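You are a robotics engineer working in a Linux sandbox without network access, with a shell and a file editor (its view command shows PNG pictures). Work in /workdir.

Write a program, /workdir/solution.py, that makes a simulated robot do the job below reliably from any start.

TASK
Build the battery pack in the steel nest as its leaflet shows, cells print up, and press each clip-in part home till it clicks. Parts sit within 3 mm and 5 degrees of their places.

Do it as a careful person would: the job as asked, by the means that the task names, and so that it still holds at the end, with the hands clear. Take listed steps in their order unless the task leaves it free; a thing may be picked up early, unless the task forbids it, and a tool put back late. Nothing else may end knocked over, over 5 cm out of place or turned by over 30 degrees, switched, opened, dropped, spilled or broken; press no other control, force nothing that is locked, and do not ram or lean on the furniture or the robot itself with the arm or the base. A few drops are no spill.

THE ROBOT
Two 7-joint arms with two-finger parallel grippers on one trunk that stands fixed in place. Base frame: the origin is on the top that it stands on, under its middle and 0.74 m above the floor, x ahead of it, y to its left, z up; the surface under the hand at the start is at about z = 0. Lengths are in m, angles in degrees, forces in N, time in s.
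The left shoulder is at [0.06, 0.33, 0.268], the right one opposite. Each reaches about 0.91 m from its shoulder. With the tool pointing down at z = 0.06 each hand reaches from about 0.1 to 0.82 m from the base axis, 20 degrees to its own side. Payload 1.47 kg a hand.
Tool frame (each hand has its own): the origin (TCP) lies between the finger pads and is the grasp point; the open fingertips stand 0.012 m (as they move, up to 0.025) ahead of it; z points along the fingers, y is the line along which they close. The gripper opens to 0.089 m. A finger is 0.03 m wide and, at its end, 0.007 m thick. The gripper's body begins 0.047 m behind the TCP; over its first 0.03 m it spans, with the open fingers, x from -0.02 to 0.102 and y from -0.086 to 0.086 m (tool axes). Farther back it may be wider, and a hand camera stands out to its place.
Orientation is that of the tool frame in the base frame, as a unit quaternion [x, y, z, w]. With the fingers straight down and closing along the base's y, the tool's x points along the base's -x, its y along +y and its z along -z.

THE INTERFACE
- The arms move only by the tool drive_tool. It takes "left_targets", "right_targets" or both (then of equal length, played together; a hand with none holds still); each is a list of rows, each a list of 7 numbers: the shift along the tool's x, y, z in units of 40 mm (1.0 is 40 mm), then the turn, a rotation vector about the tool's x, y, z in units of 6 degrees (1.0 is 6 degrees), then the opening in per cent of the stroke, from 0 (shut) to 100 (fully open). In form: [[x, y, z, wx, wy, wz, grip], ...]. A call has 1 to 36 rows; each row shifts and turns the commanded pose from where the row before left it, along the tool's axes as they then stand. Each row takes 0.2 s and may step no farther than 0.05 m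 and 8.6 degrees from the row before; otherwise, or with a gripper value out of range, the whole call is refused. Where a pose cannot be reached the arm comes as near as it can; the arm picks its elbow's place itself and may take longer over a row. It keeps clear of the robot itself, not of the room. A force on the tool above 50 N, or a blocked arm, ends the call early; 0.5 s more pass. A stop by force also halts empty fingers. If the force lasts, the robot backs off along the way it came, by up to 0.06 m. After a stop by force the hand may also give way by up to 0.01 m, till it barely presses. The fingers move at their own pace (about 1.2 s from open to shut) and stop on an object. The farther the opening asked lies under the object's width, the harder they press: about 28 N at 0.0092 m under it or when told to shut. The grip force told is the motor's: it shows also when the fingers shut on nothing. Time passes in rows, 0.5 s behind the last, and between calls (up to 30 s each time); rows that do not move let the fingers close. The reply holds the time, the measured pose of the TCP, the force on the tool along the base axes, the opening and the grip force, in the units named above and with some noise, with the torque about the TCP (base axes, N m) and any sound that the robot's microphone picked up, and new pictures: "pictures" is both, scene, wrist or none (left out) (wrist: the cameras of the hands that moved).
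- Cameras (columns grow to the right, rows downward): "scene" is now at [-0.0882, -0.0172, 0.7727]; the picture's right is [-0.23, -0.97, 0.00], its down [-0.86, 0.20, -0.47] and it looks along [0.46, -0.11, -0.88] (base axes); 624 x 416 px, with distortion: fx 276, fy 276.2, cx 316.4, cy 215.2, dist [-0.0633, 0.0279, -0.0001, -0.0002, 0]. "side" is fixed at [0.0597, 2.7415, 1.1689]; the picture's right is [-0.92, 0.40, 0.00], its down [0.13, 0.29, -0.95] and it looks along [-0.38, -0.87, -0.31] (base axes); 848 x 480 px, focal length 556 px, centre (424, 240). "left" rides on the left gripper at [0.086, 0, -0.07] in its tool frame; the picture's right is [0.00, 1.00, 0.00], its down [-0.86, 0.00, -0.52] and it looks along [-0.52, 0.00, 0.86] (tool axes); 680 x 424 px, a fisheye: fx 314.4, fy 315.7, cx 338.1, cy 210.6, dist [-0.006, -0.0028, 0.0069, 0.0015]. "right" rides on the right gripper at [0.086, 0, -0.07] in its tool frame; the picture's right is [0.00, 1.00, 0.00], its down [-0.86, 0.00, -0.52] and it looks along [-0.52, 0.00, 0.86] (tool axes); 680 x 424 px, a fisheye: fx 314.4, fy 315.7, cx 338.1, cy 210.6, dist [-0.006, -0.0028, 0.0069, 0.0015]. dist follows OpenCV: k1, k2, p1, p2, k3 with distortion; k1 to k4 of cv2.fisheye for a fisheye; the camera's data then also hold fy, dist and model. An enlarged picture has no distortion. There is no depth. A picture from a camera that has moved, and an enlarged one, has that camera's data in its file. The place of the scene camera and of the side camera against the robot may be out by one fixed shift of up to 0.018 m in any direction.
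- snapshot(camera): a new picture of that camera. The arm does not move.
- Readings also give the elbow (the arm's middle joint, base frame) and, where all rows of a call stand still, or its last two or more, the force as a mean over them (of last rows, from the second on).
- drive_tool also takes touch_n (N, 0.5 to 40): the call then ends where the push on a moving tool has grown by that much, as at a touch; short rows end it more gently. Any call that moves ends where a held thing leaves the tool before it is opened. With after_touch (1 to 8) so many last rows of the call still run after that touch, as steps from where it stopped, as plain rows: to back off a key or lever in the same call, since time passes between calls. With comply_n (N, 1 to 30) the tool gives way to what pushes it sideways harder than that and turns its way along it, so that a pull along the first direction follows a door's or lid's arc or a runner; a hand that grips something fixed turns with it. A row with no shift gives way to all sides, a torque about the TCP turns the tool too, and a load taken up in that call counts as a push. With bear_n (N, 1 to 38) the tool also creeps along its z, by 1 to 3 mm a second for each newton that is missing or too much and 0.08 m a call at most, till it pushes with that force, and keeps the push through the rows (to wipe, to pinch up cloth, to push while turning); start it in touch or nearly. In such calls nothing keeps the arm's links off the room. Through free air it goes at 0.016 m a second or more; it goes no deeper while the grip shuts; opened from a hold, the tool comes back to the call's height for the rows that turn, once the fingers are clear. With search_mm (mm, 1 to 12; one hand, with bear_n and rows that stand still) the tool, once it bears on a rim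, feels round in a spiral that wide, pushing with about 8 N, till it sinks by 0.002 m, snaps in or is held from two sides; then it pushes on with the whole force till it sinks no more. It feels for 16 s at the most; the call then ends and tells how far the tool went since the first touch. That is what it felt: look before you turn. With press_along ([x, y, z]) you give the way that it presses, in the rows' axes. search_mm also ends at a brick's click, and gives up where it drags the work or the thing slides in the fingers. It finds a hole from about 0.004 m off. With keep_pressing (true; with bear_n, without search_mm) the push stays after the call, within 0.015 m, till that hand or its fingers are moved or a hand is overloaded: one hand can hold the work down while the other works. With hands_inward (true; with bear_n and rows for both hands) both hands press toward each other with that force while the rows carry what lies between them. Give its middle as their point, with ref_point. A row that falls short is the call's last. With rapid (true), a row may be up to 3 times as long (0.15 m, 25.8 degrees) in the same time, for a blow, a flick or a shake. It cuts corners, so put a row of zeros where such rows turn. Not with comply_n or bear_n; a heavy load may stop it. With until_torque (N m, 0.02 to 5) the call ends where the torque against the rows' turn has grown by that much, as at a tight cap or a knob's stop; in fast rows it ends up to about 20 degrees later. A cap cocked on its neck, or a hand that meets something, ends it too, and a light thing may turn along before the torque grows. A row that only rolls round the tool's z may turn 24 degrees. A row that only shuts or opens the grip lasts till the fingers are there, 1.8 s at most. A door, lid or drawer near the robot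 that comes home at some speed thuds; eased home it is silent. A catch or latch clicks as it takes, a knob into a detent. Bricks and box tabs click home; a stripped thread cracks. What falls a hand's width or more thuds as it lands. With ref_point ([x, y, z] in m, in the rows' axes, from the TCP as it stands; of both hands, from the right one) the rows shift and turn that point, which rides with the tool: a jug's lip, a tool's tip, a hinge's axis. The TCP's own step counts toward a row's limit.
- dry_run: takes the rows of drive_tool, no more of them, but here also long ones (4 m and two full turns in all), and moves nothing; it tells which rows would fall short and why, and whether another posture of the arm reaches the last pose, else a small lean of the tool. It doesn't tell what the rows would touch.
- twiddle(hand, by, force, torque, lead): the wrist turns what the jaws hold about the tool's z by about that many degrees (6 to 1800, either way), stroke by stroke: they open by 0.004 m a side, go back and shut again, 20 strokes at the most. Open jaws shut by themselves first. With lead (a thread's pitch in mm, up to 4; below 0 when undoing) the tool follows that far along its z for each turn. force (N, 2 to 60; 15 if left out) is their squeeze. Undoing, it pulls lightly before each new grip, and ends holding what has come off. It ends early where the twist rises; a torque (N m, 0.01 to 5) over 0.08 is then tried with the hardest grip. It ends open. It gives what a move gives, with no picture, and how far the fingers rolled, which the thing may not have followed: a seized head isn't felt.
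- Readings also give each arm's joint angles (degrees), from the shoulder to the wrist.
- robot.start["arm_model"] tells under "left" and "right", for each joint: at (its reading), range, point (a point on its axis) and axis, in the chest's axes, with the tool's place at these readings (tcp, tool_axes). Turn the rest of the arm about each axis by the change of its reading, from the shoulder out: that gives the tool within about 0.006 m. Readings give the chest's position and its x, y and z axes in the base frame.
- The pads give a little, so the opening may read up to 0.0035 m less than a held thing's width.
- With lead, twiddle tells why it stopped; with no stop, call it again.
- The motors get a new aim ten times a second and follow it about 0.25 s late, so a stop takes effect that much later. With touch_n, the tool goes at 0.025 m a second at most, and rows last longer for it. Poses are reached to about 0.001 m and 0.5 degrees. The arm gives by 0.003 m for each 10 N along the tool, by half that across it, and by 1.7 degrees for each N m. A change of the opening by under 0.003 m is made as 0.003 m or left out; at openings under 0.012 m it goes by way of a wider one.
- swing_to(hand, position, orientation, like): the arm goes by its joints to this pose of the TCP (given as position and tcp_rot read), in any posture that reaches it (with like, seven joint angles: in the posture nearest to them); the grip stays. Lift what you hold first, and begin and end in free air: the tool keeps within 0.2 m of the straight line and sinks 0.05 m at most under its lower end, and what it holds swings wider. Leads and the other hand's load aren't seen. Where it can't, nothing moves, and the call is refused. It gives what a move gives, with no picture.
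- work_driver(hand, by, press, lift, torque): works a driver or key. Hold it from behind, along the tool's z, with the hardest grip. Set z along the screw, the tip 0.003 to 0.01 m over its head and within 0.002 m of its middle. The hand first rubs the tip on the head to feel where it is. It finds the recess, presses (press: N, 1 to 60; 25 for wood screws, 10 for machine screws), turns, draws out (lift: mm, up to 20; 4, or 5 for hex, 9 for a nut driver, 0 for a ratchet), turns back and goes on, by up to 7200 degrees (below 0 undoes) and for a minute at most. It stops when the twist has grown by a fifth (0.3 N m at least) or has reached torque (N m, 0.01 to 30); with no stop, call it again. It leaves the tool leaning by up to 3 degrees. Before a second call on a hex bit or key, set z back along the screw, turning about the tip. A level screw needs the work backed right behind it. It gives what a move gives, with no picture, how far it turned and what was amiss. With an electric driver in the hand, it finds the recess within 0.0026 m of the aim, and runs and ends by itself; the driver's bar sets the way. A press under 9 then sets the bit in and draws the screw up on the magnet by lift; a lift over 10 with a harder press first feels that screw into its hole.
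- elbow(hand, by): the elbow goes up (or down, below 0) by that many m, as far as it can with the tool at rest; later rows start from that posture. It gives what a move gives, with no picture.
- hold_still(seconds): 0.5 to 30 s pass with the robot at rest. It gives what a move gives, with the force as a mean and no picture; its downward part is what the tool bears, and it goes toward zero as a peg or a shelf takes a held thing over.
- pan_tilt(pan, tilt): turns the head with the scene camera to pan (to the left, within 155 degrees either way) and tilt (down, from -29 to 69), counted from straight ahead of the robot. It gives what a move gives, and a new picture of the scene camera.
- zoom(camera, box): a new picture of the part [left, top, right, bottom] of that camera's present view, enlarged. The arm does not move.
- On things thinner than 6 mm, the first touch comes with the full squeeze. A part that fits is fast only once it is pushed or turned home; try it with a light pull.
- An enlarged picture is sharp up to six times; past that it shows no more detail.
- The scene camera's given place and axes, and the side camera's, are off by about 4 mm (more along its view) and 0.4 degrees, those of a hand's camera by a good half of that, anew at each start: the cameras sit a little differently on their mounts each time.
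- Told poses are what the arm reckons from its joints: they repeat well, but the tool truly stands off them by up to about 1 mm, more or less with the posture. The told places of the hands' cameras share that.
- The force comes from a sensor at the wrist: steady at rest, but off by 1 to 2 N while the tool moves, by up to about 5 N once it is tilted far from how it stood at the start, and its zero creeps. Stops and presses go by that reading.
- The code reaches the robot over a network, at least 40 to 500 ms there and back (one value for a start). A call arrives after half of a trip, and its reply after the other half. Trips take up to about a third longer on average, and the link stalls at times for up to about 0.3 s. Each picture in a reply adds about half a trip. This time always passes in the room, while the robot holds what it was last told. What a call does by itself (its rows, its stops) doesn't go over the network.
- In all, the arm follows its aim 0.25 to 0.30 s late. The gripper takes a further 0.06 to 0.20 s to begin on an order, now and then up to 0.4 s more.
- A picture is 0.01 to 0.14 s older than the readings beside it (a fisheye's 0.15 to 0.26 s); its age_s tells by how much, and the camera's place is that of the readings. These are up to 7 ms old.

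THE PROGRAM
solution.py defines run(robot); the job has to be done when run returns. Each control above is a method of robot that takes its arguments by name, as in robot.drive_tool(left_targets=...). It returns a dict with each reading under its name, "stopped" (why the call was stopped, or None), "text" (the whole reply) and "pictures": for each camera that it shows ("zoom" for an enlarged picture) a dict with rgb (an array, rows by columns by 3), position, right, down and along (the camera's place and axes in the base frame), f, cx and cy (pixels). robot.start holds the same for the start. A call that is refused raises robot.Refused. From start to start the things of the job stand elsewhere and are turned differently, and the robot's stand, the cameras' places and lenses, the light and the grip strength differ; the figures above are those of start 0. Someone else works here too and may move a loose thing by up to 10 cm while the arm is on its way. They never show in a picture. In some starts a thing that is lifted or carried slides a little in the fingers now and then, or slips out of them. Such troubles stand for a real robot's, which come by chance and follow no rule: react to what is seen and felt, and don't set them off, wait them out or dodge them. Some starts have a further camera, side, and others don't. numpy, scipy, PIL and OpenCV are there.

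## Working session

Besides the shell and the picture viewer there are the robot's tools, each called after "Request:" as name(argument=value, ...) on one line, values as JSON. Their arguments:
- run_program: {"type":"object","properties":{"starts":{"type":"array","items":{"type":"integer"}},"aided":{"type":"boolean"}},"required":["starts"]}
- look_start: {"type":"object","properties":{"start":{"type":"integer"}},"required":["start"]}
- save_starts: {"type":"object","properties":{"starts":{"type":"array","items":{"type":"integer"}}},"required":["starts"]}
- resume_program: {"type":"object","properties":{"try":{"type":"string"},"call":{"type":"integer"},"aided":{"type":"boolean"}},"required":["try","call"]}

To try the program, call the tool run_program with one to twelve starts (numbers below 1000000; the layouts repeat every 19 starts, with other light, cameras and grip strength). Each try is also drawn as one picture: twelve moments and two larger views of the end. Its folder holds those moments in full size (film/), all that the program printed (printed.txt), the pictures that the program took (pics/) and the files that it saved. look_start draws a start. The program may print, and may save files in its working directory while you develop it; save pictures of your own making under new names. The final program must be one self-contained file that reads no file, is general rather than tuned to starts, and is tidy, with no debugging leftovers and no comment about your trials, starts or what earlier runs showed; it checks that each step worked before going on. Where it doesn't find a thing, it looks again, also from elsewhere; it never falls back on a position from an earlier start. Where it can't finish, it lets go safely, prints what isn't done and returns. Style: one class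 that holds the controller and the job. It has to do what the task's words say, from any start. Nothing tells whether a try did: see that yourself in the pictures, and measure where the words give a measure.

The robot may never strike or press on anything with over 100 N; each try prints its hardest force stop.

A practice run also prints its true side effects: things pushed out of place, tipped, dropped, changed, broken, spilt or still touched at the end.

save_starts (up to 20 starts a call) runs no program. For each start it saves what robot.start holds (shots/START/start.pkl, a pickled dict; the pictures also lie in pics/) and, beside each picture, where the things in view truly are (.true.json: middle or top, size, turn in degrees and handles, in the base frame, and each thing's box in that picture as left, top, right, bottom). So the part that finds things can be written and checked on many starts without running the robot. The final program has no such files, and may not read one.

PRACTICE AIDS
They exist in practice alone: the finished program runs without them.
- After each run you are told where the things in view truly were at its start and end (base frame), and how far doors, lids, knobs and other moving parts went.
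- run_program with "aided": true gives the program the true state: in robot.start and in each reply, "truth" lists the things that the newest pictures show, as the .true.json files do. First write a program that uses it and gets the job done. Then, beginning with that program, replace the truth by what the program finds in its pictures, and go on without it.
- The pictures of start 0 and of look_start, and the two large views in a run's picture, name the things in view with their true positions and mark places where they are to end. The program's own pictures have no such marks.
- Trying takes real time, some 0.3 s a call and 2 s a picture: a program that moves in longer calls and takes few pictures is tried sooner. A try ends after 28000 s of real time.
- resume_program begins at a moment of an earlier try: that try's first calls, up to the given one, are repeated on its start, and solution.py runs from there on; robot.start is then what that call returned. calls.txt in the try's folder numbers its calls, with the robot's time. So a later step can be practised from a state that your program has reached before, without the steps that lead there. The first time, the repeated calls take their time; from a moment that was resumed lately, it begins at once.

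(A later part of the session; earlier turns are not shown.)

View /workdir/dev/b.png

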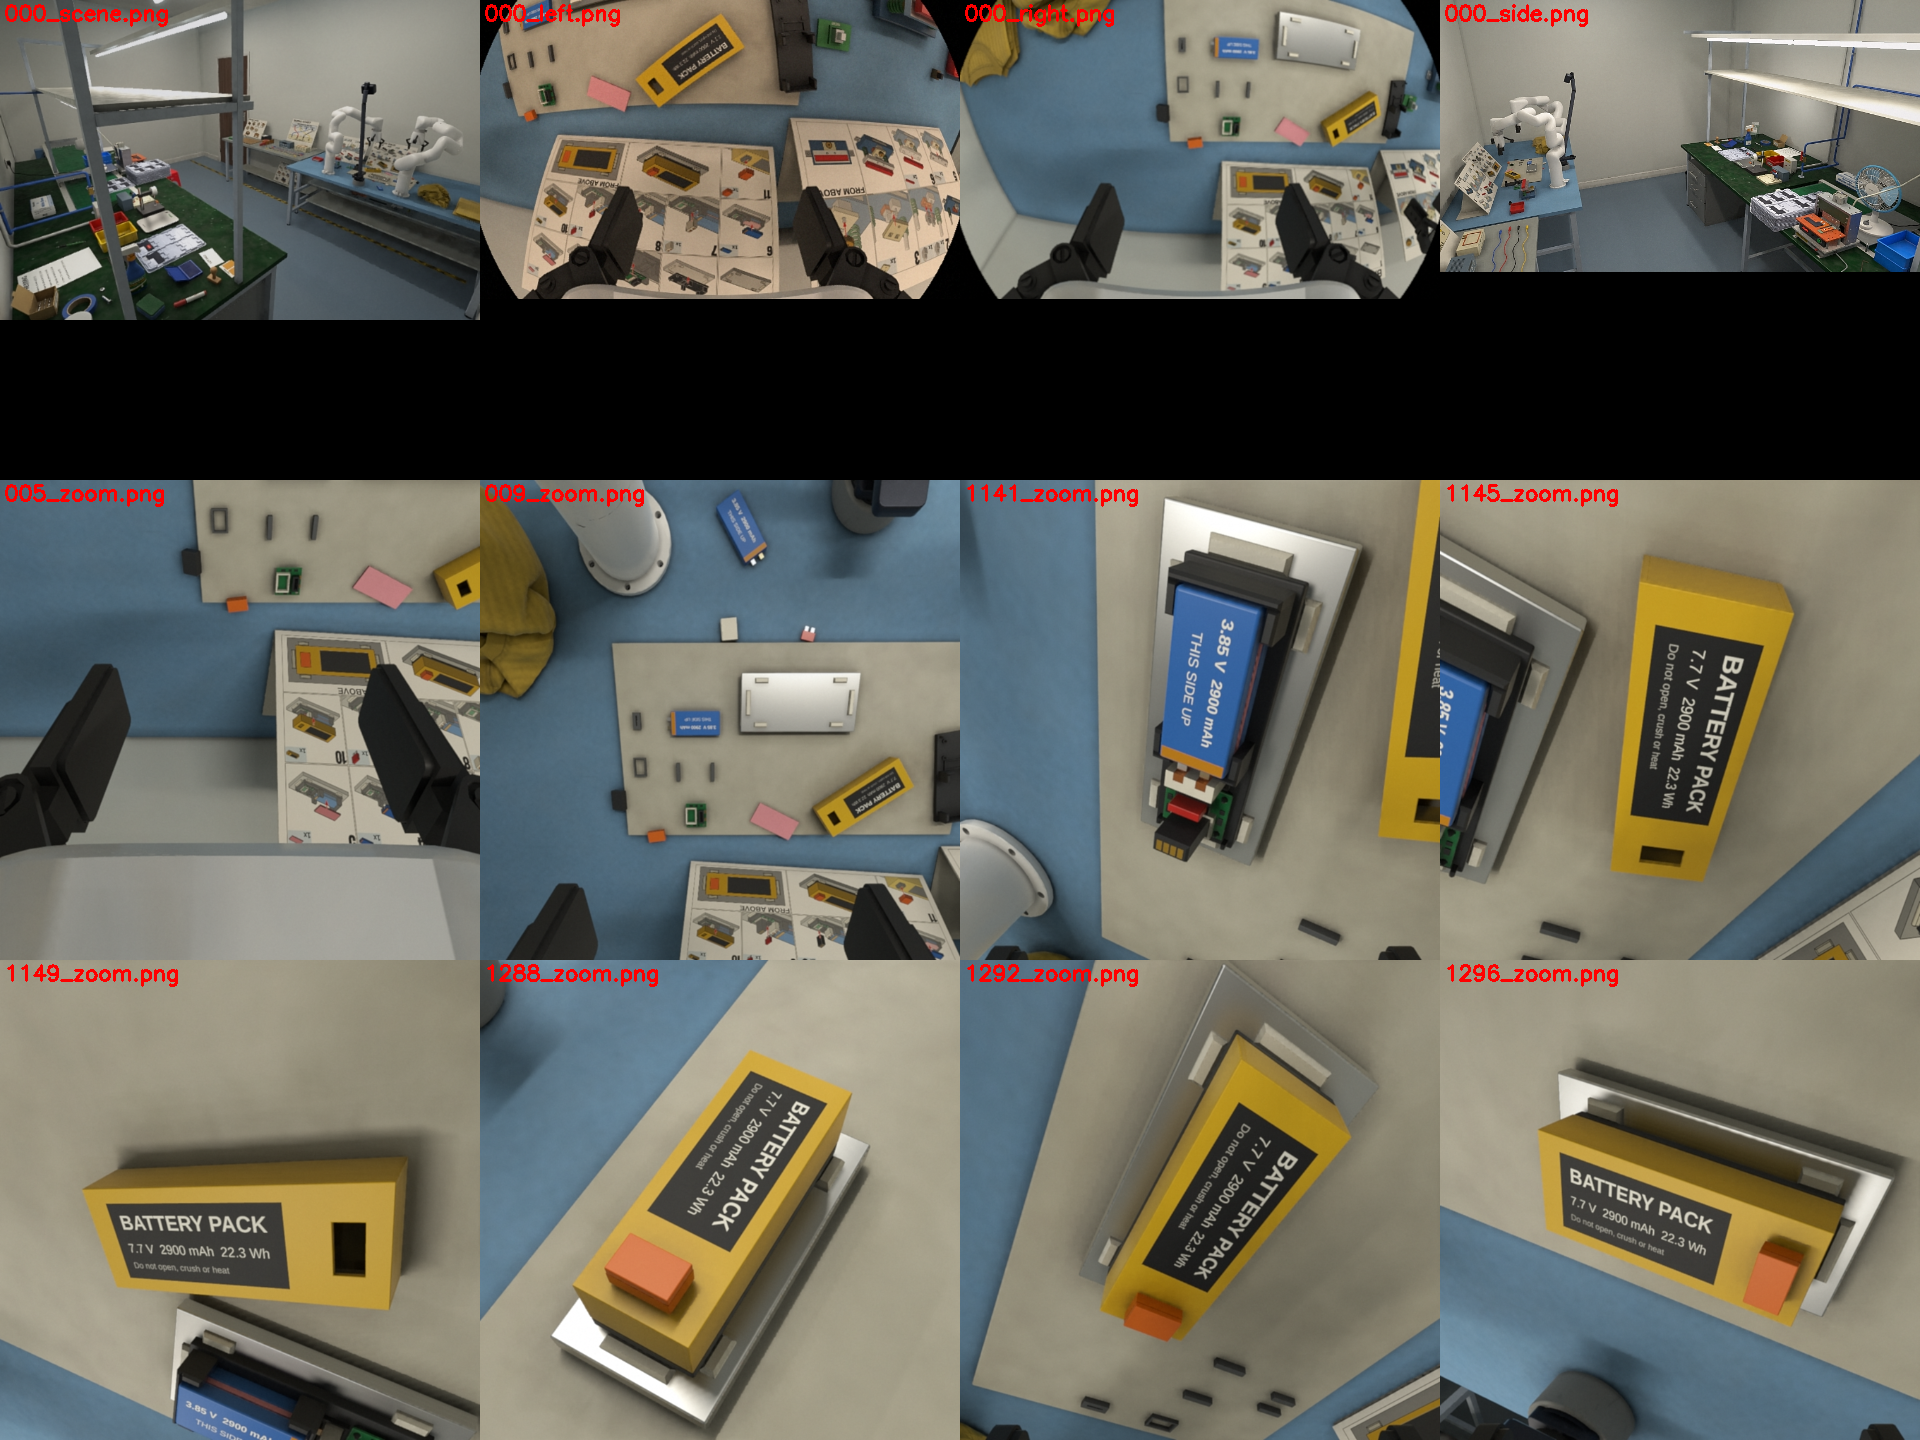

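```bash
cd /workdir; cmp solution.py runs/058_start228/solution.py && echo "same as the tested file"; python -c "import ast;t=ast.parse(open('solution.py').read());print([ (type(n).__name__,n.name) for n in t.body if isinstance(n,ast.ClassDef)], [n.name for n in t.body if isinstance(n,ast.FunctionDef)])"; grep -nE "^(import|from) " solution.py; grep -nE "\bopen\(|imread|imwrite|pickle|np\.load|np\.save|truth|TODO|debug" solution.py; echo "--"; grep -niE "trial|earlier run|start [0-9]+" solution.py
```

```text
same as the tested file
[('ClassDef', 'PackBuilder')] ['pose', 'carry', 'shifted', 'turn_between', 'turn_onto', 'blend', 'unit', 'angle_between', 'spaced', 'lattice', 'solid', 'placed', 'paired', 'post', 'socket', 'planes_of', 'heights_over', 'inside', 'hidden', 'edge_samples', 'face_samples', 'shape_of', 'apart', 'twins', 'levelled', 'resting_turns', 'alike', 'new_part', 'finger_reach', 'fingertips', 'knuckles', 'finger_solids', 'wire_points', 'hand_points', 'sweep_points', 'grips_across', 'grip_table', 'grips_on', 'pinches_on', 'way_out', 'batches', 'turns_to_go', 'tippiness', 'likeness', 'camera_pose', 'pixels', 'tones_at', 'in_picture', 'edges_across', 'edge_maps', 'outline_seen', 'sketch_of', 'cast_sketch', 'run']
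10:import contextlib
11:import functools
12:import itertools
13:from types import SimpleNamespace as Record
15:import cv2
16:import numpy as np
17:from numpy.lib.stride_tricks import sliding_window_view
18:from numpy.linalg import inv, norm
19:from scipy.spatial.transform import Rotation
--
741:                joints, trial = self.solve(hand, goals[todo], seed + np.outer(bearing[todo], np.eye(7)[0]))
742:                better = trial < cost[todo]
743:                best[todo[better]], cost[todo[better]] = joints[better], trial[better]
```

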